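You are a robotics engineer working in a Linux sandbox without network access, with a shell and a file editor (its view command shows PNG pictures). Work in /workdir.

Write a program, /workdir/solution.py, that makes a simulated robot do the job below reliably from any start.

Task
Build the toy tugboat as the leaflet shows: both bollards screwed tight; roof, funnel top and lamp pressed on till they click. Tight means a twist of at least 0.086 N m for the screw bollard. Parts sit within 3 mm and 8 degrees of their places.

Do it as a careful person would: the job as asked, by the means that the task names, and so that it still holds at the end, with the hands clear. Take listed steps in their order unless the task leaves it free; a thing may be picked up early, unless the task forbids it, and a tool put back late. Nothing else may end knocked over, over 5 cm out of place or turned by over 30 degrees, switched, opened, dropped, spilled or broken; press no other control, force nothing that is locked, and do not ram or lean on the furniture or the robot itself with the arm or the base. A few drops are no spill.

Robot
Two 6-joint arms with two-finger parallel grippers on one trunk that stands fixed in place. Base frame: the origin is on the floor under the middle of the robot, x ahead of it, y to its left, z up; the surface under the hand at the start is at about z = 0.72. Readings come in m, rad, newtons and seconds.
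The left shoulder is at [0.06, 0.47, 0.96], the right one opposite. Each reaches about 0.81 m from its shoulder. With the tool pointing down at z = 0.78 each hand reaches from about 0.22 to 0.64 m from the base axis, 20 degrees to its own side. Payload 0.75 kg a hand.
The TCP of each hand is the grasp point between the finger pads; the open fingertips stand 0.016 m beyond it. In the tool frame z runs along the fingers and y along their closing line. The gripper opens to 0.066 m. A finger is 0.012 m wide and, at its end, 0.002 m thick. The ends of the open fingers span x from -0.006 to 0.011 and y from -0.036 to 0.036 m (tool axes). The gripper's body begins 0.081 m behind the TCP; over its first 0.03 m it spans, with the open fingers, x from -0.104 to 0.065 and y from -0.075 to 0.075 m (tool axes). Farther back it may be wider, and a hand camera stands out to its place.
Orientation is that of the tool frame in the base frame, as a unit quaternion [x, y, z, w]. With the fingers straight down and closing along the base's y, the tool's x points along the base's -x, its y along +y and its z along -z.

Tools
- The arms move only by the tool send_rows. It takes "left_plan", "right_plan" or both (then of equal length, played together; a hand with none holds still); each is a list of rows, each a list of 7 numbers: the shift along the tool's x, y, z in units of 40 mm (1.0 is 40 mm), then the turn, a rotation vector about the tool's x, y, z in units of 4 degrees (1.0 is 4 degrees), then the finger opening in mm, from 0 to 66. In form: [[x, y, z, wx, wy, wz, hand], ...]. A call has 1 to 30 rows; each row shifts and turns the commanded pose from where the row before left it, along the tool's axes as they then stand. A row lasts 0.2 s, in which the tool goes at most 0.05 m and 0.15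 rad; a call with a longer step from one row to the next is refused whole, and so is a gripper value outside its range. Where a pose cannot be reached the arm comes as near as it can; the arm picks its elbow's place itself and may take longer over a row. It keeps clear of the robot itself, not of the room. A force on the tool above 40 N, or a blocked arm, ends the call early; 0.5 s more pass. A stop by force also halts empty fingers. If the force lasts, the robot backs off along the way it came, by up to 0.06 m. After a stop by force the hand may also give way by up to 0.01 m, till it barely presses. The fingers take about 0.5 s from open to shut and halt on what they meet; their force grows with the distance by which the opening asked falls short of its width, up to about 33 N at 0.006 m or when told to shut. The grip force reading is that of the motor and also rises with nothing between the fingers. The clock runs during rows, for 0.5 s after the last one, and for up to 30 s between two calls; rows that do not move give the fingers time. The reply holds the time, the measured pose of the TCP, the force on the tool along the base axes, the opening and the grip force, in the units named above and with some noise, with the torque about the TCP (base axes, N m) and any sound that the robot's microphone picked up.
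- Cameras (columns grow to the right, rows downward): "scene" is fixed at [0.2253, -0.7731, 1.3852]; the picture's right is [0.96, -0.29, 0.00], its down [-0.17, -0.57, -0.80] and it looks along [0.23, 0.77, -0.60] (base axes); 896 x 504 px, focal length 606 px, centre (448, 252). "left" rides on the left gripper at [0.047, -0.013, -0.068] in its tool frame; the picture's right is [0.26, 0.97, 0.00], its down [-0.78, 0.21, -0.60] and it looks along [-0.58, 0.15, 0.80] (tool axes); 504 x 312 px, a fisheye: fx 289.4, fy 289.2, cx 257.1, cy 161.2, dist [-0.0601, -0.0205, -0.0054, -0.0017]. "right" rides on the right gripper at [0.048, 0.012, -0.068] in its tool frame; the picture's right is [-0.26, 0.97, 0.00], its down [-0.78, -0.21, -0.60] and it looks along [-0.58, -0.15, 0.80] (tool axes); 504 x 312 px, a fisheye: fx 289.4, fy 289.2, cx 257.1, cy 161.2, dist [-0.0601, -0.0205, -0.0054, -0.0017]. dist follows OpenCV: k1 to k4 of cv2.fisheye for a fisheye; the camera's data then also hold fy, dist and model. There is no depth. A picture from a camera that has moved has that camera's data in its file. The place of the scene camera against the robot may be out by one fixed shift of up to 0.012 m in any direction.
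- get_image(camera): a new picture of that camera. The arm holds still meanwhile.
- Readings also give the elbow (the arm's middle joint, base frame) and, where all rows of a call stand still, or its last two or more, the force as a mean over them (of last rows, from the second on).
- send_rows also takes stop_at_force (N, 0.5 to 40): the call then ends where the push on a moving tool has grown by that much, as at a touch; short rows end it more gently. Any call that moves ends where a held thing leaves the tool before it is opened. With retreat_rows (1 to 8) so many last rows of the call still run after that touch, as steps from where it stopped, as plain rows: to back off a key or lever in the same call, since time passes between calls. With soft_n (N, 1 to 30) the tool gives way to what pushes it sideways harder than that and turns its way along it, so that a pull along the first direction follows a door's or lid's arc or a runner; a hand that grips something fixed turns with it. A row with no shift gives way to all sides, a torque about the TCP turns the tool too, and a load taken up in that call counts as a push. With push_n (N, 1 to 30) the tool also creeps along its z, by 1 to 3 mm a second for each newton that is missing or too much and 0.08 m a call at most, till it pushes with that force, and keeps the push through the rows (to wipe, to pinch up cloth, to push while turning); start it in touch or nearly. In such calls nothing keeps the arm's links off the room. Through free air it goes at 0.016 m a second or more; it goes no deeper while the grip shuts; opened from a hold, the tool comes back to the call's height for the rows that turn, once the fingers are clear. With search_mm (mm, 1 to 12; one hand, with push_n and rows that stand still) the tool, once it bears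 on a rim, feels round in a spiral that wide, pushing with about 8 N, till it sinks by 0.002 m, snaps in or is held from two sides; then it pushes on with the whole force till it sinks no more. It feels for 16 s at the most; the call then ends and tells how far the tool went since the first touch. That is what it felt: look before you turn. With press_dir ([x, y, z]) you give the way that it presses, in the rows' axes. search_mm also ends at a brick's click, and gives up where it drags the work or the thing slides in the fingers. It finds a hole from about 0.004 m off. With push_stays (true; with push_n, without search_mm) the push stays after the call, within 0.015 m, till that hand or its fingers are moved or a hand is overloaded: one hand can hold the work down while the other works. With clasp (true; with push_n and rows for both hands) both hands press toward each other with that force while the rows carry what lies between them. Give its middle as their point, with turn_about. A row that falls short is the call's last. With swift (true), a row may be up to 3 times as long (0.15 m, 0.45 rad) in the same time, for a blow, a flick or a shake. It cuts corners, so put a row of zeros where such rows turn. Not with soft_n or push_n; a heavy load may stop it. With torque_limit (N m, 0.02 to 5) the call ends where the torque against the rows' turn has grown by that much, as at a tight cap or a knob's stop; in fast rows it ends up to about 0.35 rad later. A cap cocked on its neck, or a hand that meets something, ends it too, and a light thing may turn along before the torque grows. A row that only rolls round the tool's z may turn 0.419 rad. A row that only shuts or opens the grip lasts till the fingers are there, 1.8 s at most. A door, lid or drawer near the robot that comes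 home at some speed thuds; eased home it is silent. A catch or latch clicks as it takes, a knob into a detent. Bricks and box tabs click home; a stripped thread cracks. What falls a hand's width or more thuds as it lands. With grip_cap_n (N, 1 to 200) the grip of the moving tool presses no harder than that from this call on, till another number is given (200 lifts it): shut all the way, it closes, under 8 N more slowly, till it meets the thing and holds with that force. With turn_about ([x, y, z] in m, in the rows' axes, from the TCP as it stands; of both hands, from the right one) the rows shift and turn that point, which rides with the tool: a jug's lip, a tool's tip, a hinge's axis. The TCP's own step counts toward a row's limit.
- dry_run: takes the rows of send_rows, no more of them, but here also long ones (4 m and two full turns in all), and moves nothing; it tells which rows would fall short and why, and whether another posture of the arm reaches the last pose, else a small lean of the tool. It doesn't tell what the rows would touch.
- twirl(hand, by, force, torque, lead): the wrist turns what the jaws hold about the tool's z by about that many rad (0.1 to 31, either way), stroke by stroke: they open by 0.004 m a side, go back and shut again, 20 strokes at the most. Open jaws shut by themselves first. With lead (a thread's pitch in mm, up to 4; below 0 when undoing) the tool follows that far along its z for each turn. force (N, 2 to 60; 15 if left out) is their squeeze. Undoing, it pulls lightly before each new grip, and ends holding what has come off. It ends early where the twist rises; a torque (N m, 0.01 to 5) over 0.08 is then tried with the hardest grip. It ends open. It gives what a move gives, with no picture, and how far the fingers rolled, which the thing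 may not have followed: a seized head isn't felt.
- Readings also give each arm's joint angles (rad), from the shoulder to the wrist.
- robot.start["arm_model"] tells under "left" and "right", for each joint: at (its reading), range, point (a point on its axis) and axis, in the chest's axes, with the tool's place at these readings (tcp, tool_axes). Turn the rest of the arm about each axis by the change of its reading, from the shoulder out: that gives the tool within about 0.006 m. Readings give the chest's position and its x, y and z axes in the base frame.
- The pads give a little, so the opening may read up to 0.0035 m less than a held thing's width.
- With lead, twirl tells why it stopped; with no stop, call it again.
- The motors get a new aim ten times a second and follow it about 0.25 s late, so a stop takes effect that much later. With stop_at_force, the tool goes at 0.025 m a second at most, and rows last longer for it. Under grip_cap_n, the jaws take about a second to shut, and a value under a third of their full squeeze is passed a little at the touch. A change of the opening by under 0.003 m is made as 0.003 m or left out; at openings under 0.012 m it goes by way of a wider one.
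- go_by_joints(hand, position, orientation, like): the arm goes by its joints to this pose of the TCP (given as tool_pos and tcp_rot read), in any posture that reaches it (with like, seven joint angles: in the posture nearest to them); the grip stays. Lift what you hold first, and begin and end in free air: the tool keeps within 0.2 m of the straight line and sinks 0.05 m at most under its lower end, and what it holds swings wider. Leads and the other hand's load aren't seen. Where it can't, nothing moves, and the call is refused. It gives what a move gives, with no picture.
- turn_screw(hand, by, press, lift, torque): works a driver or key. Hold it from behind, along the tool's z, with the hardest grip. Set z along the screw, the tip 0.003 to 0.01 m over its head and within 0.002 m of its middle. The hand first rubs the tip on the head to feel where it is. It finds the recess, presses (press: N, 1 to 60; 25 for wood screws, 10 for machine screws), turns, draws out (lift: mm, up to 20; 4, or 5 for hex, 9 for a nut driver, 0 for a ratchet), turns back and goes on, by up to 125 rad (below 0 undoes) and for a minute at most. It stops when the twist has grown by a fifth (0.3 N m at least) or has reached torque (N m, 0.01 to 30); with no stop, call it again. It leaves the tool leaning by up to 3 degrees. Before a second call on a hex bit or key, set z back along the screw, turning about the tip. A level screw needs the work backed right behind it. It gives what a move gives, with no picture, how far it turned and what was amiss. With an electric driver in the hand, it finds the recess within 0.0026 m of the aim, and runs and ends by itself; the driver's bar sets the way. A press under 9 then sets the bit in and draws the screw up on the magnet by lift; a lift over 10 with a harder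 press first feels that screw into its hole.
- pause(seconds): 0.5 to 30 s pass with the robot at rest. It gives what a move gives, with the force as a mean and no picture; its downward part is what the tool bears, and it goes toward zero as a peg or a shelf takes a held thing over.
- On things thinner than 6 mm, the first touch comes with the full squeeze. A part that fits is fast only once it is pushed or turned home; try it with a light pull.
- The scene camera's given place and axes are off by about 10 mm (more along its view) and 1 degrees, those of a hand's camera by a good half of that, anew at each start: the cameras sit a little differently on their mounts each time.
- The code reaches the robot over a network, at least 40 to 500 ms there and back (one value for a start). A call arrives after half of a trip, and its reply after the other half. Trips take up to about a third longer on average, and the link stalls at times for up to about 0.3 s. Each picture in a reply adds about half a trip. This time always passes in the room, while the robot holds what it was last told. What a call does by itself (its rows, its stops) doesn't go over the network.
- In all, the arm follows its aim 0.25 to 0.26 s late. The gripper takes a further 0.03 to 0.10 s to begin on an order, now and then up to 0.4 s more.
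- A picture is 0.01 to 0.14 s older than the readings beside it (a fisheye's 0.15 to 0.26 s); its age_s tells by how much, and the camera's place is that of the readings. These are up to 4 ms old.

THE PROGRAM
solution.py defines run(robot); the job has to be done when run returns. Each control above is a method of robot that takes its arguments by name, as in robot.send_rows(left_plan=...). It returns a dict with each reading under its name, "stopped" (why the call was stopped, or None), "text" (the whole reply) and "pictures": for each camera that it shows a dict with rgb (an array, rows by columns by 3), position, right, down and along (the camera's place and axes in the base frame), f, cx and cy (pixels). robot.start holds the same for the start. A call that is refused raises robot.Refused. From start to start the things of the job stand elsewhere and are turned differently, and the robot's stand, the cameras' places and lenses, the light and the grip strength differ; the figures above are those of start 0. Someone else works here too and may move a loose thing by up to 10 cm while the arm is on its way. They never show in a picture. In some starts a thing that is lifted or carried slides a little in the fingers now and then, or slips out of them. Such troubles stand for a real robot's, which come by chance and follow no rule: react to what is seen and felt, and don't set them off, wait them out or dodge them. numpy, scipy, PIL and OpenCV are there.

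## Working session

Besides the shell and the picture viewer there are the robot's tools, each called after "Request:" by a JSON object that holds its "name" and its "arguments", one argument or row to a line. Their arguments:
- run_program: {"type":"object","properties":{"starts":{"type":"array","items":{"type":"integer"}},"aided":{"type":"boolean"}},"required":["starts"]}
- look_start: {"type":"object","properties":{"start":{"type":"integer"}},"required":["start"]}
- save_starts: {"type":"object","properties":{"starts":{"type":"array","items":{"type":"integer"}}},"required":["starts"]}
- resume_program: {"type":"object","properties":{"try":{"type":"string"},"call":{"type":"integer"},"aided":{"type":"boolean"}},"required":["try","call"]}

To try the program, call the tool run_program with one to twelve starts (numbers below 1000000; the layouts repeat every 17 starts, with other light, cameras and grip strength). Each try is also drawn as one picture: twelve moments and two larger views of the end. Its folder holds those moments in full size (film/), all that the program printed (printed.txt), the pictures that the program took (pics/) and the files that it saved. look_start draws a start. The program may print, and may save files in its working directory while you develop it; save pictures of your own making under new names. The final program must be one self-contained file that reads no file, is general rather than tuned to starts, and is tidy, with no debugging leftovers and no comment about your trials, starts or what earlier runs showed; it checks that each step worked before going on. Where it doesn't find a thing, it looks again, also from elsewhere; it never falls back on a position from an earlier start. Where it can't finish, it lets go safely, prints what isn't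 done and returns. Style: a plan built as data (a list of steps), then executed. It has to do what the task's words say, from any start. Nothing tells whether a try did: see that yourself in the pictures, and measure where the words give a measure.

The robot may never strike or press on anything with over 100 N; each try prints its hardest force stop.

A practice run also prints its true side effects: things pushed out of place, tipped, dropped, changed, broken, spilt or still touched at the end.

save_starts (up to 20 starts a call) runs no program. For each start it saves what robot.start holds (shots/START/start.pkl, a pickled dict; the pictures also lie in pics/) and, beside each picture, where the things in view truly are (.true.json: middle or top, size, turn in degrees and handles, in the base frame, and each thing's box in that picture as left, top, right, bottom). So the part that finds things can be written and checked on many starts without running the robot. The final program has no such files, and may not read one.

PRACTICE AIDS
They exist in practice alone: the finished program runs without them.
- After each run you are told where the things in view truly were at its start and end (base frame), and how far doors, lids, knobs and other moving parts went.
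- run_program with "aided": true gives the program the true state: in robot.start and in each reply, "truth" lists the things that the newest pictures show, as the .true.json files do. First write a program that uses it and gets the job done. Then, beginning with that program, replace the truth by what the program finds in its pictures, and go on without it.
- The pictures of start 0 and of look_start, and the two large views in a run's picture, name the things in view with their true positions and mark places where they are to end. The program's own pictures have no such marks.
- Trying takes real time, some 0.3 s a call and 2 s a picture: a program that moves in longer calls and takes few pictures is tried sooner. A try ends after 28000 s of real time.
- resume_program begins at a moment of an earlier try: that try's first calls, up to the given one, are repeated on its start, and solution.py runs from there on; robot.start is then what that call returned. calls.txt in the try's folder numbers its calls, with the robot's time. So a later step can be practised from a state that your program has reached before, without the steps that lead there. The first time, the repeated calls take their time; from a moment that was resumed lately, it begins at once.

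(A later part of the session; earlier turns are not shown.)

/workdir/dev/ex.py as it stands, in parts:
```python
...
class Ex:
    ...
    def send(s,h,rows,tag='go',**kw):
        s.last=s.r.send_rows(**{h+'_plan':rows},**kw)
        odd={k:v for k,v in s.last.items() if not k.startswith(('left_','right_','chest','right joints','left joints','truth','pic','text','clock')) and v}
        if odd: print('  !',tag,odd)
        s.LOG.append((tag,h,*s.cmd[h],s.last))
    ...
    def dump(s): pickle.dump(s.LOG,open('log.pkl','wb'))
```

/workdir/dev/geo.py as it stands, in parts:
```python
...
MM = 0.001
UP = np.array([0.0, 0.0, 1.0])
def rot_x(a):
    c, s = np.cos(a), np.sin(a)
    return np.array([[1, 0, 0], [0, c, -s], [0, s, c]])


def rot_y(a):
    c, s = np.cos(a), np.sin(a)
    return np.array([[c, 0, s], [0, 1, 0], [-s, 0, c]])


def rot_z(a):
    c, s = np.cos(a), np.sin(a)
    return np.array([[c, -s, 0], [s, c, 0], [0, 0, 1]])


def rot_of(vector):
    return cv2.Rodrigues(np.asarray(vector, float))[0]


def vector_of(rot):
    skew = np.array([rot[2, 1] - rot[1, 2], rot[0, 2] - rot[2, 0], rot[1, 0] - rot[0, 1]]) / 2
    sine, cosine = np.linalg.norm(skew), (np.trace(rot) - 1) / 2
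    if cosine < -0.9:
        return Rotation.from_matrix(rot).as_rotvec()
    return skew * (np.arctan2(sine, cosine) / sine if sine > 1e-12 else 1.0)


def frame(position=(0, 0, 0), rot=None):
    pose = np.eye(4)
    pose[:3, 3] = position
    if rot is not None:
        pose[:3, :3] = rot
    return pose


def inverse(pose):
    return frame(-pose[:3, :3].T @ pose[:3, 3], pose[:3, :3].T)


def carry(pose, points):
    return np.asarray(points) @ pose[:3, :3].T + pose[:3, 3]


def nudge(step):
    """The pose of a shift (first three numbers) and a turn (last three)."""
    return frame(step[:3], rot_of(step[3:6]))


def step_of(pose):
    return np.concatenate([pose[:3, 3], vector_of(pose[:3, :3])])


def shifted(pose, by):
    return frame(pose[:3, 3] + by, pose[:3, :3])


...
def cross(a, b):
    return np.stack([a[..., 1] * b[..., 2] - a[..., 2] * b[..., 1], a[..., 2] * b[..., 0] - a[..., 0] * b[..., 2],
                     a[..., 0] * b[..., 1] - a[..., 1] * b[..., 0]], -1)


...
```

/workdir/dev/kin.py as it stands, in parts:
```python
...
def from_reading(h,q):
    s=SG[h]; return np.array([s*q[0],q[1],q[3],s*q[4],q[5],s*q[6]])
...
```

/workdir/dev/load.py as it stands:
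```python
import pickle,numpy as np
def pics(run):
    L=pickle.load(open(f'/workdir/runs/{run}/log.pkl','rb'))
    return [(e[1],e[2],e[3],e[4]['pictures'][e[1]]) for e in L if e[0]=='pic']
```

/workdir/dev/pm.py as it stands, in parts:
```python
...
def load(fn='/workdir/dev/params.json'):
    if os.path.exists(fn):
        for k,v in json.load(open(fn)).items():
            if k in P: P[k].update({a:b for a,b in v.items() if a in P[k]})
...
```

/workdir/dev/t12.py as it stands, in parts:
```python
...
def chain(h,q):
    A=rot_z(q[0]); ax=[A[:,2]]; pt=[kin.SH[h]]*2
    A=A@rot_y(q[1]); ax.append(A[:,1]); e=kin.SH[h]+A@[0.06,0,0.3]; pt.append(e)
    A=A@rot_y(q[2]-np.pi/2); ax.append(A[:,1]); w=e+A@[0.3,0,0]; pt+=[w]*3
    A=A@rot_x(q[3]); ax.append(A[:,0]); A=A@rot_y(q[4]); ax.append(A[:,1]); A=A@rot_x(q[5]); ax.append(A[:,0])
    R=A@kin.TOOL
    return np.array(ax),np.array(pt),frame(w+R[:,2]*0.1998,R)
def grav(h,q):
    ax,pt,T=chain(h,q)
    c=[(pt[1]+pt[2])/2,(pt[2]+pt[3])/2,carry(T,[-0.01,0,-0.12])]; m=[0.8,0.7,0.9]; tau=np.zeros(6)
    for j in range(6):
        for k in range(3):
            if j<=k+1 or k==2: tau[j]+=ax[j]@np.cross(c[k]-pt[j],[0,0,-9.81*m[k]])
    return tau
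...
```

View /workdir/v/a.png

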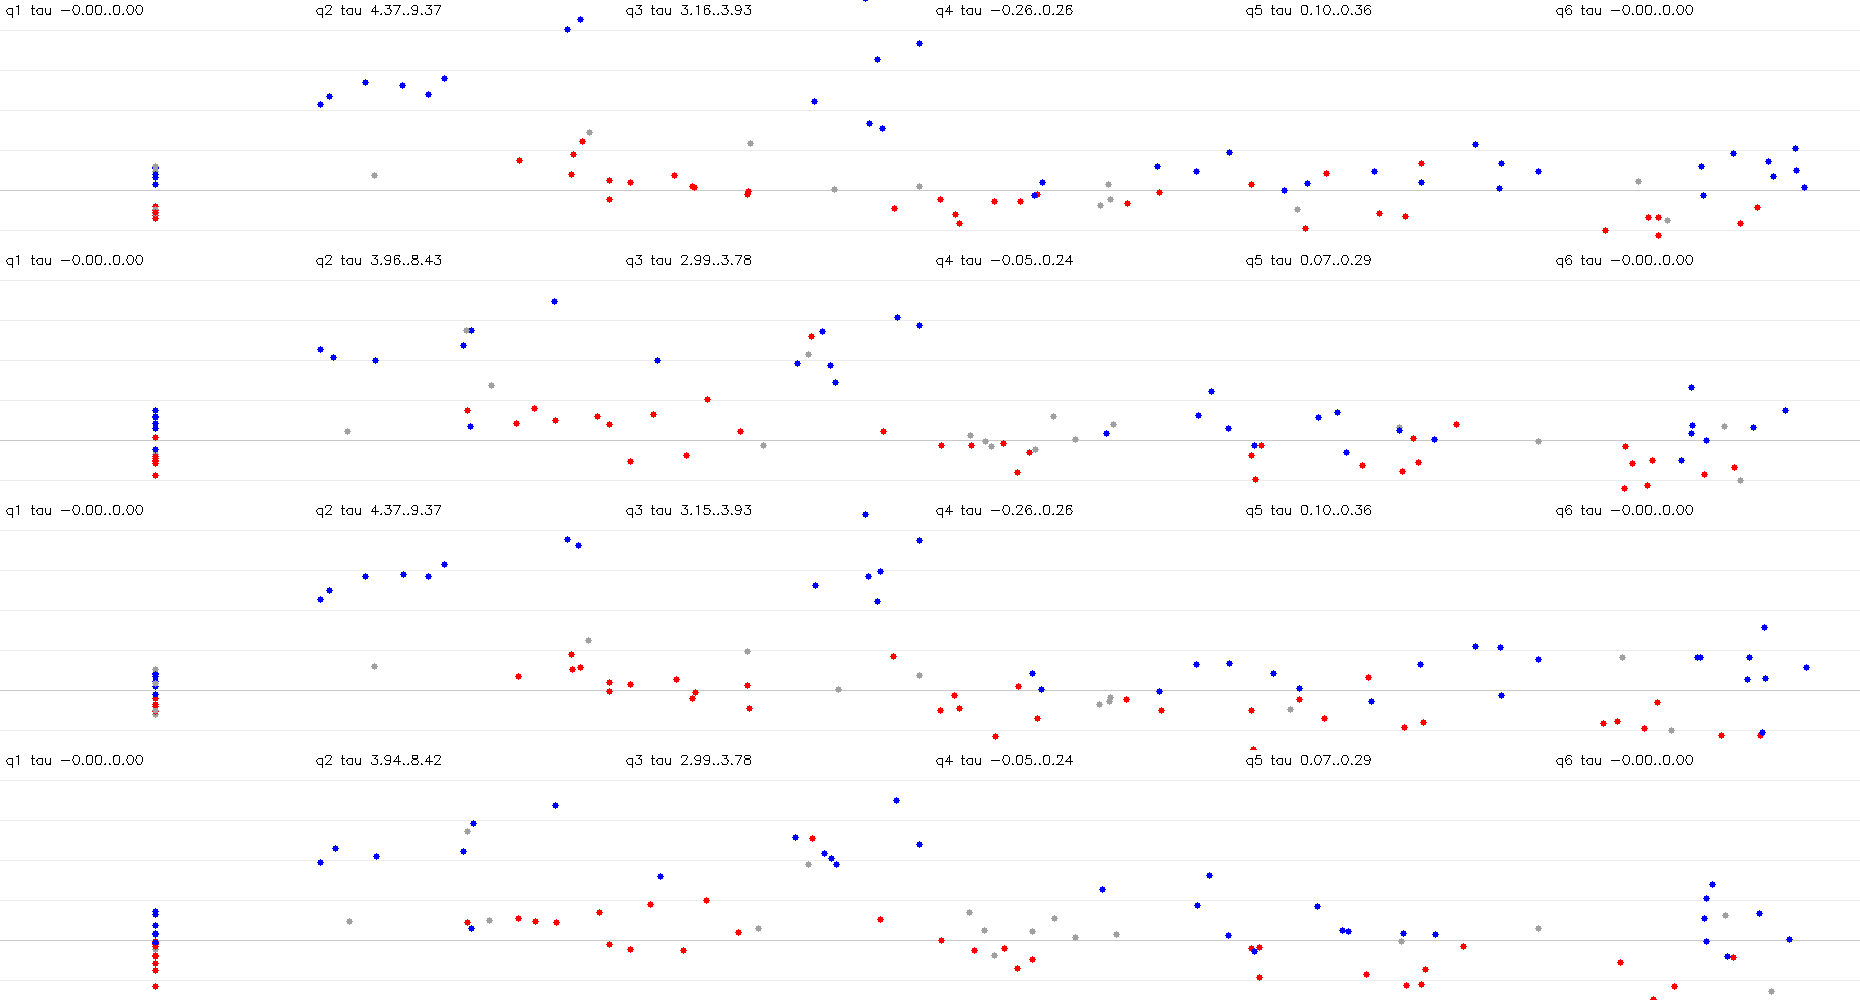

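```bash
cd /workdir/dev; cat > t13.py <<'E'
exec(open('t12.py').read().split('ims=[]')[0])
np.set_printoptions(formatter={'float':lambda x:f'{x:7.2f}'})
for run in ('007_start3','007_start8'):
  L=pickle.load(open(f'../runs/{run}/log.pkl','rb'))
  for H in ('right','left'):
    X=[];Y=[];G=[]
    for tag,h,p,R,r in L:
        if h!=H or tag not in('vert','down','still','dither','inc','rep','cyc'): continue
        qc=kin.ik(h,p,R); q=kin.from_reading(h,r[h+'_joint angles']); ax,pt,T=chain(h,q)
        J=np.hstack([np.cross(ax,T[:3,3]-pt),ax]); Y.append(J@np.r_[r[h+'_force'],r[h+'_ft_torque']]); X.append(q-qc); G.append(grav(h,q))
    X,Y,G=map(np.array,(X,Y,G))
    for j in range(6):
        A=np.c_[Y[:,j],G[:,j] if j in(1,2,3,4) else 0*G[:,j],np.ones(len(X))]; c=np.linalg.lstsq(A,X[:,j]*1000,rcond=None)[0]
        print(run,H,j+1,c,'res',(X[:,j]*1000-A@c).std().round(2),'K',round(1000/c[0]),'tau sd',Y[:,j].std().round(3),np.percentile(Y[:,j],[3,97]))
E
python t13.py
```

```text
007_start3 right 1 [   3.14    0.00   -0.88] res 4.33 K 319 tau sd 0.298 [  -0.67    0.56]
007_start3 right 2 [   7.67    4.12   -8.33] res 9.54 K 130 tau sd 0.574 [  -0.90    1.05]
007_start3 right 3 [  10.22    4.12   -6.38] res 8.03 K 98 tau sd 0.716 [  -1.40    1.11]
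007_start3 right 4 [   5.68   16.00    0.55] res 3.89 K 176 tau sd 0.101 [  -0.19    0.23]
007_start3 right 5 [  -0.04    3.84    2.15] res 5.11 K -22596 tau sd 0.501 [  -1.27    0.82]
007_start3 right 6 [  80.74    0.00   -2.58] res 4.88 K 12 tau sd 0.035 [  -0.07    0.06]
007_start3 left 1 [   5.59    0.00   -0.62] res 4.81 K 179 tau sd 0.248 [  -0.43    0.39]
007_start3 left 2 [  10.49    1.08    7.51] res 9.2 K 95 tau sd 0.513 [  -0.93    0.73]
007_start3 left 3 [  10.01   -5.03   26.68] res 5.62 K 100 tau sd 0.742 [  -1.08    1.28]
007_start3 left 4 [  -1.06   13.26    1.16] res 3.07 K -944 tau sd 0.1 [  -0.18    0.18]
007_start3 left 5 [   1.23    9.46   -0.93] res 3.76 K 816 tau sd 0.416 [  -0.81    0.84]
007_start3 left 6 [  71.41    0.00   -2.83] res 4.64 K 14 tau sd 0.032 [  -0.05    0.06]
007_start8 right 1 [   3.24    0.00   -1.08] res 3.38 K 309 tau sd 0.319 [  -0.48    0.56]
007_start8 right 2 [   6.31    4.81  -11.70] res 9.03 K 158 tau sd 0.478 [  -0.70    0.92]
007_start8 right 3 [   8.79    1.77   -0.05] res 5.92 K 114 tau sd 0.706 [  -1.29    1.19]
007_start8 right 4 [   2.78   16.00    0.53] res 2.87 K 360 tau sd 0.104 [  -0.16    0.20]
007_start8 right 5 [  -0.82    8.91    1.56] res 3.99 K -1218 tau sd 0.543 [  -1.14    1.05]
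007_start8 right 6 [ 115.30    0.00   -2.85] res 4.09 K 9 tau sd 0.036 [  -0.06    0.07]
007_start8 left 1 [   4.50    0.00   -0.23] res 3.56 K 222 tau sd 0.236 [  -0.44    0.47]
007_start8 left 2 [  14.00    0.76    9.02] res 8.89 K 71 tau sd 0.464 [  -0.87    0.73]
007_start8 left 3 [   9.29   -0.88   13.49] res 5.63 K 108 tau sd 0.65 [  -1.03    1.19]
007_start8 left 4 [   3.12    5.97    1.34] res 3.33 K 321 tau sd 0.097 [  -0.18    0.14]
007_start8 left 5 [   1.84    3.96   -1.33] res 3.69 K 544 tau sd 0.39 [  -0.79    0.75]
007_start8 left 6 [  71.52    0.00   -3.17] res 4.9 K 14 tau sd 0.032 [  -0.05    0.06]
```

```bash
mkdir -p /workdir/src; cd /workdir/src; cp ../dev/geo.py ../dev/vis.py .; cat > arm.py <<'E'
from geo import *
# ---------------------------------------------------------------- the arms

SHOULDERS = {"left": (0.06, 0.47, 0.96), "right": (0.06, -0.47, 0.96)}
MOUNTS = {"left": (0.0475, -0.0126, -0.0674, -0.5443, -0.4190, 1.2634),
          "right": (0.0475, 0.0126, -0.0672, -0.4489, -0.5820, 1.7590)}
UPPER_ARM, FOREARM, HAND = np.array([0.06, 0.0, 0.3]), 0.3, 0.1998
TOOL_AXES = np.array([[0.0, 0, 1], [0, 1, 0], [-1, 0, 0]])
JOINT_LOW = np.array([-2.9, -1.5, 0.36, -2.4, 0.26, -2.95])
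JOINT_HIGH = np.array([2.9, 1.18, 2.75, 2.4, 2.1, 2.95])
COMPLIANCE = 1 / np.array([260.0, 380, 330, 110, 55, 15])
WIDE_OPEN = 66 * MM


def linkage(joints):
    """Axes and pivots of the six joints and the tool's pose, all seen from the shoulder."""
    waist = rot_z(joints[0])
    upper = waist @ rot_y(joints[1])
    fore = upper @ rot_y(joints[2] - np.pi / 2)
    cuff = fore @ rot_x(joints[3]) @ rot_y(joints[4])
    elbow = upper @ UPPER_ARM
    wrist = elbow + fore[:, 0] * FOREARM
    axes = np.array([UP, waist[:, 1], waist[:, 1], fore[:, 0], cuff[:, 1], cuff[:, 0]])
    pivots = np.array([np.zeros(3), np.zeros(3), elbow, wrist, wrist, wrist])
    return axes, pivots, frame(wrist + cuff[:, 0] * HAND, cuff @ rot_x(joints[5]) @ TOOL_AXES)


def jacobian(joints, point=(0, 0, 0)):
    """Shift of a point of the tool and turn of the tool for each joint, in the shoulder's axes."""
    axes, pivots, tool = linkage(joints)
    return np.hstack([cross(axes, carry(tool, point) - pivots), axes]).T


def joints_for(tool):
    """Joint angles for one or many tool poses seen from the shoulder; nan where the arm is too short."""
    x, y, z = tool[..., :3, 0], tool[..., :3, 1], tool[..., :3, 2]
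    wrist = tool[..., :3, 3] - z * HAND
    waist, out, up = np.arctan2(wrist[..., 1], wrist[..., 0]), np.hypot(wrist[..., 0], wrist[..., 1]), wrist[..., 2]
    upper, span = np.linalg.norm(UPPER_ARM), np.hypot(out, up)
    cosine = (upper ** 2 + span ** 2 - FOREARM ** 2) / (2 * upper * span)
    rise = np.arctan2(out, up) - np.arccos(np.where(np.abs(cosine) <= 1, cosine, np.nan))
    shoulder = rise - np.arctan2(UPPER_ARM[0], UPPER_ARM[2])
    dip = np.arctan2(out - upper * np.sin(rise), up - upper * np.cos(rise))
    ahead = np.stack([np.cos(waist) * np.sin(dip), np.sin(waist) * np.sin(dip), np.cos(dip)], -1)
    aside = np.stack([-np.sin(waist), np.cos(waist), 0 * waist], -1)
    roll = np.arctan2((aside * z).sum(-1), -(cross(ahead, aside) * z).sum(-1))
    bend = np.arccos(np.clip((ahead * z).sum(-1), -1, 1))
    twist = np.arctan2((ahead * y).sum(-1), -(ahead * x).sum(-1))
    return np.stack([waist, shoulder, dip - shoulder, roll, bend, twist], -1)


def tool_turn(yaw, tilt):
    """The tool pointing down and tilted toward the heading `yaw`, with its camera behind."""
    return rot_z(yaw) @ rot_y(-tilt) @ np.diag([-1.0, 1, -1])


def eased(count):
    """Fractions of a move that starts and ends gently."""
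    speed = np.minimum(np.minimum(np.arange(count) + 0.6, 0.5 * np.arange(count)[::-1] + 0.2), 1.6)
    return np.cumsum(speed) / speed.sum()


class Setback(Exception):
    """Something did not work, and the step has to be taken up anew."""


class Arm:
    """One arm with its calibration. It makes up for the lag that friction gives each joint."""

    def __init__(self, link, side):
        self.link, self.side, self.mirror = link, side, 1 if side == "right" else -1
        self.shoulder = frame(SHOULDERS[side])
        self.nominal_mount = nudge(np.array(MOUNTS[side]))
        self.base, self.zero, self.mount = self.shoulder.copy(), np.zeros(6), self.nominal_mount.copy()
        self.grip = WIDE_OPEN
        self.way, self.learnt = np.zeros(6), np.zeros((2, 6))
        self.read(link.reply)
        self.aim, self.in_step = self.joints.copy(), False

    def read(self, reply):
        side, mirror = self.side, self.mirror
        self.angles = np.array(reply[f"{side}_joint angles"])[[0, 1, 3, 4, 5, 6]] * (mirror, 1, 1, mirror, 1, mirror)
        self.joints = self.fused(frame(reply[f"{side}_tool_pos"], Rotation.from_quat(reply[f"{side}_tcp_rot"]).as_matrix()))
        self.opening = reply[f"{side}_opening"]
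        self.force = np.array(reply[f"{side}_force"])

    def fused(self, reading):
        """The joint angles that agree best with both the coarse joint readings and a reading of the tool's pose."""
        tool, read = linkage(self.angles)[2], inverse(self.shoulder) @ reading
        miss = np.concatenate([read[:3, 3] - tool[:3, 3], vector_of(read[:3, :3] @ tool[:3, :3].T)])
        weight = np.repeat([1 / 0.05, 1 / 1.2], 3)
        slope = jacobian(self.angles) * weight[:, None]
        return self.angles + np.linalg.solve(slope.T @ slope + np.eye(6) / 1.5 ** 2, slope.T @ (miss * weight))

    def pose_at(self, joints):
        return self.base @ linkage(joints + self.zero)[2]

    @property
    def pose(self):
        return self.pose_at(self.joints)

    def joints_at(self, pose):
        return joints_for(inverse(self.base) @ pose) - self.zero

    def reaches(self, pose):
        joints = self.joints_at(pose)
        return ((joints > JOINT_LOW) & (joints < JOINT_HIGH)).all(-1)

    def bearing(self, point):
        return np.arctan2(*(point - self.base[:3, 3])[1::-1])

    def lag(self, joints, way):
        """How far each joint comes to rest from its aim after moving the given way."""
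        pivots = linkage(joints)[1]
        outward = np.array([np.cos(joints[0]), np.sin(joints[0]), 0])
        load = max((7.4 * pivots[2] + 12.3 * pivots[3]) @ outward + 0.3, 2.0)
        rising = np.array([-4.8, 0.8 * load, 0.5, -3.0, -3.0, -6.0]) * 1e-3 + self.learnt[0]
        falling = np.array([4.8, 4.2 * load, 23.0, 3.5, 4.5, 6.0]) * 1e-3 + self.learnt[1]
        return (rising + falling) / 2 + way * (rising - falling) / 2

    def send(self, aims, **options):
        """Play a series of aims for the joints, one a row."""
        rows, last = [], self.aim
        for aim in aims:
            step = step_of(inverse(linkage(last)[2]) @ linkage(aim)[2])
            count = int(max(np.linalg.norm(step[:3]) / 0.046, np.linalg.norm(step[3:]) / 0.14)) + 1
            poses = [linkage(joints)[2] for joints in np.linspace(last, aim, count + 1)]
            for a, b in zip(poses, poses[1:]):
                step = step_of(inverse(a) @ b)
                rows.append([float(v) for v in (*step[:3] / 0.04, *np.degrees(step[3:]) / 4, self.grip / MM)])
            last = aim
        self.aim = last
        for start in range(0, len(rows), 30):
            reply = self.link.call("send_rows", **{f"{self.side}_plan": rows[start:start + 30]}, **options)
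            if reply["stopped"] or any("out of reach" in key for key in reply):
                self.aim, self.way, self.in_step = self.joints.copy(), np.zeros(6), False
                return False
        return True

    def follow(self, path, free=True, **options):
        """Take the joints through a path, one point a row. Only moves in free air teach the lag."""
        start, held, aim, aims = self.joints, self.joints.copy(), self.aim.copy(), []
        for k, joints in enumerate(path):
            ahead = path[min(k + 1, len(path) - 1)] - held
            turning = (ahead * self.way <= 0) & (np.abs(ahead) > np.array([1, 2, 3, 1, 1, 2]) * 1e-3)
            self.way = np.where(turning, np.sign(ahead), self.way)
            moving = turning | ((joints - held) * self.way > 1e-5)
            held = np.where(moving, joints, held)
            aim = np.where(moving, joints - self.lag(joints, self.way), aim)
            aims.append(aim)
        if not self.send(aims, **options):
            return False
        if free:
            miss = np.clip(self.joints - self.aim - self.lag(self.joints, self.way), -0.01, 0.01)
            moved = np.abs(held - start) > 1e-3
            for row, way in enumerate((1, -1)):
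                self.learnt[row] = np.clip(self.learnt[row] + 0.4 * miss * (moved & (self.way == way)), -0.015, 0.015)
        return True

    def path_to(self, start, goal, pace=1.0):
        """Rows of a move that is straight in the joints."""
        poses = [linkage(joints)[2] for joints in np.linspace(start, goal, 5)]
        steps = np.array([step_of(inverse(a) @ b) for a, b in zip(poses, poses[1:])])
        length = max(np.linalg.norm(steps[:, :3], axis=1).sum() / 0.038, np.linalg.norm(steps[:, 3:], axis=1).sum() / 0.13,
                     np.abs(goal - start).max() / 0.2)
        return start + (goal - start) * eased(int(length / pace + 2.8))[:, None]

    def line_to(self, start, goal, pace=1.0):
        """Rows of a move of the tool along a straight line, from joint angles to a pose."""
        first = self.pose_at(start)
        turn, shift = vector_of(first[:3, :3].T @ goal[:3, :3]), goal[:3, 3] - first[:3, 3]
        length = max(np.linalg.norm(shift) / 0.02, np.linalg.norm(turn) / 0.1)
        path = self.joints_at(np.array([frame(first[:3, 3] + shift * part, first[:3, :3] @ rot_of(turn * part))
                                        for part in eased(int(length / pace + 2.6))]))
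        if not ((path > JOINT_LOW - 0.08) & (path < JOINT_HIGH + 0.04)).all():
            raise Setback(f"the {self.side} arm cannot follow its line")
        return path

    def slide(self, goal, pace=1.0, free=True):
        return self.follow(self.line_to(self.joints, goal, pace), free)

    def steer(self, goal, point, free=True):
        """A small, exact move that puts a point of the tool where it is in `goal`; it spares the big joints a reversal."""
        axes, pose = self.base[:3, :3], self.pose
        miss = np.concatenate([(carry(goal, point) - carry(pose, point)) @ axes, vector_of(goal[:3, :3] @ pose[:3, :3].T) @ axes])
        weight = 1 / np.array([0.1, 0.1, 0.5, 9, 9, 5])
        slope, best = jacobian(self.joints + self.zero, point) * weight[:, None], None
        for frozen in np.ndindex(2, 2, 2):
            moves = np.concatenate([1 - np.array(frozen), np.ones(3)])
            step = np.linalg.solve((slope * moves).T @ (slope * moves) + np.eye(6) / 40 ** 2, (slope * moves).T @ (miss * weight))
            toll = (moves[:3] * np.where(step[:3] * self.way[:3] > 0, (1.5, 0.7, 1.2), (3.0, 6.0, 6.0))).sum()
            cost = (((slope @ step - miss * weight) / MM) ** 2).sum() + toll
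            if best is None or cost < best[0]:
                best = cost, step
        count = int(np.linalg.norm(miss[:3]) / 0.005 + 1.7)
        return self.follow(self.joints + best[1] * eased(count)[:, None], free)

    def offset(self, goal, point):
        return carry(self.pose, point) - carry(goal, point)

    def settle(self, goal, point, across=0.4 * MM, height=1.0 * MM, tries=6):
        """Steer until the point is as near its place as asked."""
        for _ in range(tries):
            miss = self.offset(goal, point)
            if np.hypot(*miss[:2]) < across and abs(miss[2]) < height:
                return True
            self.steer(goal, point)
        return False

    def set_grip(self, opening, rows=1, **options):
        self.grip = float(np.clip(opening, 0, WIDE_OPEN))
        self.send([self.aim] * rows, **options)

    def get_in_step(self):
        """Tell the arm its aim outright, so that the rows that follow start from a known pose."""
        self.aim = self.joints - self.lag(self.joints, np.zeros(6))
        pose = self.shoulder @ linkage(self.aim)[2]
        self.link.call("go_by_joints", hand=self.side, position=pose[:3, 3].tolist(),
                       orientation=Rotation.from_matrix(pose[:3, :3]).as_quat().tolist(),
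                       like=self.link.reply[f"{self.side}_joint angles"])
        self.way, self.in_step = np.zeros(6), True


class Link:
    """The line to the robot; every reply updates both arms."""

    def __init__(self, robot):
        self.robot, self.reply = robot, robot.start
        self.arms = [Arm(self, side) for side in ("right", "left")]

    def call(self, name, **arguments):
        self.reply = getattr(self.robot, name)(**arguments)
        for arm in self.arms:
            arm.read(self.reply)
        return self.reply
E
cat > ../dev/rec.py <<'E'
import pickle,numpy as np,os
class Rec:
    """records calls; rgb is left to the run's pics folder"""
    def __init__(s,robot):
        s.robot=robot; s.start=robot.start; s.Refused=robot.Refused; s.n=0; s.f=open('rec.pkl','wb'); s._put('start',{},robot.start)
    def _put(s,name,kw,r):
        r=dict(r)
        if 'pictures' in r: r['pictures']={c:{k:v for k,v in p.items() if k!='rgb'} for c,p in r['pictures'].items()}
        pickle.dump((s.n,name,kw,r),s.f); s.f.flush()
    def note(s,*a): pickle.dump((s.n,'note',a,{}),s.f); s.f.flush()
    def __getattr__(s,name):
        def f(**kw):
            s.n+=1; r=getattr(s.robot,name)(**kw); s._put(name,kw,r); return r
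        return f
def records(run):
    out=[]
    with open(f'/workdir/runs/{run}/rec.pkl','rb') as f:
        while True:
            try: out.append(pickle.load(f))
            except Exception: return out
E
cat > ../solution.py <<'E'
import sys; sys.path[:0]=['/workdir/src','/workdir/dev']
from arm import *
from rec import Rec
def run(robot):
    robot=Rec(robot); link=Link(robot); rad=np.radians; rng=np.random.default_rng(1); tip=np.array([0.003,0,0.02])
    for a in link.arms: a.get_in_step()
    for a,o in (link.arms,link.arms[::-1]):
        o.follow(o.path_to(o.joints,o.joints_at(frame([0.33,-0.45*o.mirror,1.0],tool_turn(0,0)))))
        n=0
        while n<7:
            p=np.array([rng.uniform(0.4,0.58),-a.mirror*rng.uniform(-0.08,0.15),rng.uniform(0.86,0.9)])
            G=frame(p,tool_turn(a.bearing(p)+rng.uniform(-0.5,0.5),rad(rng.uniform(0,35))))
            if not(a.reaches(G) and a.reaches(shifted(G,UP*0.04))): continue
            n+=1; q=a.joints_at(shifted(G,UP*0.04))
            def note(tag,g): robot.note(tag,a.offset(g,tip),vector_of(a.pose[:3,:3]@g[:3,:3].T),a.joints,a.learnt.copy())
            a.follow(a.path_to(a.joints,q)); note('big',shifted(G,UP*0.04))
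            a.slide(shifted(G,UP*0.012)); note('slide',shifted(G,UP*0.012))
            a.steer(shifted(G,UP*0.005),tip); note('steer',shifted(G,UP*0.005))
            for k in range(4): a.steer(shifted(G,UP*0.002),tip); note('trim',shifted(G,UP*0.002))
            for z in (-2,-6,-10): a.steer(shifted(G,UP*z*MM),tip); note('down',shifted(G,UP*z*MM))
            a.slide(shifted(G,UP*0.02)); note('up',shifted(G,UP*0.02))
E
```

```text
(no output)
```

Request:
{"name": "run_program", "arguments": {
  "starts": [3,8],
  "aided": true
}}

```text
start 3: the program ran to its end; ended at 226 s after 158 calls; force stops 0; side effects: none; picture: runs/008_start3/film.png
truly, at the start (base frame, m): ballast weight middle [0.297, 0.378, 0.738], turned -10.0 degrees; ballast weight middle [0.453, 0.274, 0.738], turned -101.0 degrees; toy tug deck middle [0.355, 0.035, 0.737], turned -89.0 degrees; toy tug cabin middle [0.575, -0.23, 0.771], turned -88.0 degrees; wheelhouse middle [0.395, -0.146, 0.746], turned -171.0 degrees; red funnel ring middle [0.281, -0.19, 0.735], turned -113.0 degrees; white funnel ring middle [0.28, -0.287, 0.735], turned 59.0 degrees; red funnel ring middle [0.608, -0.084, 0.735], turned -30.0 degrees; toy mast middle [0.325, -0.192, 0.761], turned -83.0 degrees; pennant middle [0.453, -0.162, 0.737], turned 50.0 degrees; life ring middle [0.353, 0.37, 0.733], turned -30.0 degrees; toy barrel middle [0.555, 0.247, 0.742], turned 93.0 degrees; life ring middle [0.399, 0.264, 0.733], turned 136.0 degrees; toy barrel middle [0.332, 0.286, 0.742], turned 87.0 degrees; paddle wheel middle [0.534, 0.327, 0.751], turned 25.0 degrees; screw bollard middle [0.607, 0.196, 0.738], turned -49.0 degrees
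truly, at the end (base frame, m): ballast weight middle [0.297, 0.378, 0.738], turned -10.0 degrees; ballast weight middle [0.453, 0.274, 0.738], turned -101.0 degrees; toy tug deck middle [0.355, 0.035, 0.737], turned -89.0 degrees; toy tug cabin middle [0.575, -0.23, 0.771], turned -88.0 degrees; wheelhouse middle [0.395, -0.146, 0.746], turned -171.0 degrees; red funnel ring middle [0.281, -0.19, 0.735], turned -113.0 degrees; white funnel ring middle [0.28, -0.287, 0.735], turned 59.0 degrees; red funnel ring middle [0.608, -0.084, 0.735], turned -30.0 degrees; toy mast middle [0.325, -0.192, 0.761], turned -83.0 degrees; pennant middle [0.453, -0.162, 0.737], turned 50.0 degrees; life ring middle [0.353, 0.37, 0.733], turned -30.0 degrees; toy barrel middle [0.555, 0.247, 0.742], turned 93.0 degrees; life ring middle [0.399, 0.264, 0.733], turned 136.0 degrees; toy barrel middle [0.332, 0.286, 0.742], turned 87.0 degrees; paddle wheel middle [0.534, 0.327, 0.751], turned 25.0 degrees; screw bollard middle [0.607, 0.196, 0.738], turned -49.0 degrees

start 8: the program ran to its end; ended at 179 s after 158 calls; force stops 0; side effects: none; picture: runs/008_start8/film.png
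truly, at the start (base frame, m): ballast weight middle [0.36, 0.244, 0.738], turned 27.0 degrees; ballast weight middle [0.547, 0.149, 0.738], turned 167.0 degrees; toy tug deck middle [0.355, -0.065, 0.737], turned -89.0 degrees; toy tug cabin middle [0.569, -0.323, 0.771], turned -65.0 degrees; wheelhouse middle [0.485, -0.27, 0.746], turned -88.0 degrees; red funnel ring middle [0.405, -0.255, 0.735], turned -86.0 degrees; white funnel ring middle [0.405, -0.379, 0.735], turned -89.0 degrees; red funnel ring middle [0.602, -0.212, 0.735], turned 152.0 degrees; toy mast middle [0.325, -0.292, 0.761], turned -83.0 degrees; pennant middle [0.387, -0.332, 0.737], turned -179.0 degrees; life ring middle [0.282, 0.278, 0.733], turned -165.0 degrees; toy barrel middle [0.343, 0.198, 0.742], turned 61.0 degrees; life ring middle [0.297, 0.135, 0.733], turned -35.0 degrees; toy barrel middle [0.479, 0.142, 0.742], turned -20.0 degrees; paddle wheel middle [0.575, 0.215, 0.751], turned -89.0 degrees; screw bollard middle [0.288, 0.21, 0.738], turned 57.0 degrees
truly, at the end (base frame, m): ballast weight middle [0.36, 0.244, 0.738], turned 27.0 degrees; ballast weight middle [0.547, 0.149, 0.738], turned 167.0 degrees; toy tug deck middle [0.355, -0.065, 0.737], turned -89.0 degrees; toy tug cabin middle [0.569, -0.323, 0.771], turned -65.0 degrees; wheelhouse middle [0.485, -0.27, 0.746], turned -88.0 degrees; red funnel ring middle [0.405, -0.255, 0.735], turned -86.0 degrees; white funnel ring middle [0.405, -0.379, 0.735], turned -89.0 degrees; red funnel ring middle [0.602, -0.212, 0.735], turned 152.0 degrees; toy mast middle [0.325, -0.292, 0.761], turned -83.0 degrees; pennant middle [0.387, -0.332, 0.737], turned -179.0 degrees; life ring middle [0.282, 0.278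, 0.733], turned -165.0 degrees; toy barrel middle [0.343, 0.198, 0.742], turned 61.0 degrees; life ring middle [0.297, 0.135, 0.733], turned -35.0 degrees; toy barrel middle [0.479, 0.142, 0.742], turned -20.0 degrees; paddle wheel middle [0.575, 0.215, 0.751], turned -89.0 degrees; screw bollard middle [0.288, 0.21, 0.738], turned 57.0 degrees
```

```bash
cd /workdir/dev; cat > t14.py <<'E'
from rec import *; import sys
np.set_printoptions(linewidth=220,suppress=True,formatter={'float':lambda x:f'{x:5.1f}'})
S={}
for run in sys.argv[1:]:
    k=0;m=0
    for n,name,a,r in records(run):
        if name!='note': continue
        k=0 if a[0]=='big' else k+1; m+=k==0
        if m in(2,5,10) and run==sys.argv[1]: print(f'{a[0]:6s}',a[1]*1000,a[2]*1000,(a[3].round(2).tolist(),(a[4]*1000).round().tolist()) if k==0 else '')
        S.setdefault((k,a[0]),[]).append(np.r_[np.hypot(*a[1][:2]),a[1][2],np.linalg.norm(a[2])]*1000)
for k,v in S.items(): v=np.array(v); print(k,'lat med/90/max %.2f %.2f %.2f'%(np.median(v[:,0]),np.percentile(v[:,0],90),v[:,0].max()),'z %.2f+-%.2f'%(v[:,1].mean(),v[:,1].std()),'rot %.1f'%v[:,2].mean())
E
python t14.py 008_start3 008_start8
```

```text
big    [ -0.1   0.4   0.2] [ -3.5  -0.7   2.5] ([0.71, 0.75, 0.9, -0.0, 1.48, -0.05], [[-0.0, 2.0, -3.0, 1.0, 3.0, 1.0], [-0.0, 1.0, -2.0, -2.0, 4.0, 0.0]])
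slide  [ -0.8   1.0  -0.9] [ -1.6  -0.6  -0.9] 
steer  [  1.0  -0.6  -0.3] [ -5.6  -9.8   0.6] 
trim   [ -2.4  -2.8  -4.7] [-10.9   6.0  -2.0] 
trim   [ -0.2  -0.5  -0.6] [ -5.1   1.9  -2.2] 
trim   [  1.3   1.4   0.4] [  3.1  -5.0   4.8] 
trim   [  0.4   0.4   0.8] [ -2.4   0.3   4.8] 
down   [  1.9   1.7   1.3] [  1.3  -3.3  -2.3] 
down   [  2.0   1.3   2.4] [ -0.7  -1.0  -3.7] 
down   [ -1.3  -0.3  -2.2] [-13.3  19.7   2.6] 
up     [  0.4   0.1   0.1] [ -1.8   3.7   2.5] 
big    [  1.0  -0.3  -0.6] [ -1.0   1.6  -3.8] ([0.71, 0.51, 1.39, -0.2, 0.76, 0.4], [[0.0, 2.0, -1.0, 0.0, 7.0, 1.0], [1.0, 3.0, -6.0, -0.0, 5.0, -1.0]])
slide  [  0.2  -0.2   0.5] [ -0.7  -1.5  -4.3] 
steer  [ -1.4   0.1  -0.8] [ -3.1   5.1  -0.2] 
trim   [  0.6  -0.2   0.3] [ -4.0  -2.9  -3.2] 
trim   [ -0.1  -0.7  -1.0] [ -7.8   1.2  -3.8] 
trim   [ -0.6  -0.2  -1.3] [ -5.7   3.0  -4.8] 
trim   [  0.1   0.5  -0.9] [ -6.4  -2.2   3.6] 
down   [ -0.2   0.1  -0.5] [ -9.6   0.9   1.8] 
down   [ -1.1  -0.7  -1.1] [ -5.9  -1.5   1.4] 
down   [ -0.9  -0.4  -1.1] [ -5.8  -2.4   2.9] 
up     [ -0.5   0.1  -0.5] [  1.1   0.4   2.7] 
big    [  0.4  -0.1  -1.1] [  1.8   5.4  -2.4] ([-0.97, 0.69, 1.09, 0.27, 0.83, -0.49], [[0.0, 4.0, 2.0, -3.0, -2.0, 1.0], [-1.0, 2.0, 3.0, -1.0, -2.0, 1.0]])
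slide  [  0.1   0.1   0.7] [  1.4  -0.2   1.5] 
steer  [ -0.6   1.2  -1.1] [  5.1   4.8   4.7] 
trim   [  0.8   0.6   1.1] [  6.2  -4.8   0.0] 
trim   [  0.6   0.4   0.9] [  6.1  -4.7   0.4] 
trim   [ -1.7  -0.6  -0.8] [  4.2   5.8  -3.6] 
trim   [ -0.2  -0.1  -0.2] [  6.8  -3.5  -2.6] 
down   [  0.5  -1.2   3.8] [  0.9  -7.0  -3.3] 
down   [  0.4   1.8  -2.3] [ 16.3   2.8   8.8] 
down   [ -0.6   2.0  -1.1] [ 17.3   0.9   4.8] 
up     [ -0.1  -0.9   1.0] [ -0.3  -1.1   2.5] 
(0, 'big') lat med/90/max 1.19 1.78 2.73 z -0.87+-1.67 rot 5.8
(1, 'slide') lat med/90/max 1.05 1.89 2.47 z -0.33+-2.42 rot 4.8
(2, 'steer') lat med/90/max 0.85 1.79 2.46 z -0.66+-1.35 rot 7.0
(3, 'trim') lat med/90/max 0.76 1.54 3.73 z -0.70+-1.92 rot 8.4
(4, 'trim') lat med/90/max 0.75 1.50 3.01 z -0.80+-1.38 rot 8.8
(5, 'trim') lat med/90/max 1.18 2.29 2.63 z -0.54+-1.51 rot 9.8
(6, 'trim') lat med/90/max 0.80 1.52 1.98 z -0.16+-1.48 rot 9.8
(7, 'down') lat med/90/max 0.76 1.41 2.54 z 0.66+-1.71 rot 10.1
(8, 'down') lat med/90/max 0.74 1.63 3.11 z -0.12+-1.88 rot 12.6
(9, 'down') lat med/90/max 0.92 1.95 2.52 z -0.87+-1.85 rot 12.7
(10, 'up') lat med/90/max 1.01 1.88 2.42 z -0.18+-1.78 rot 5.4
```

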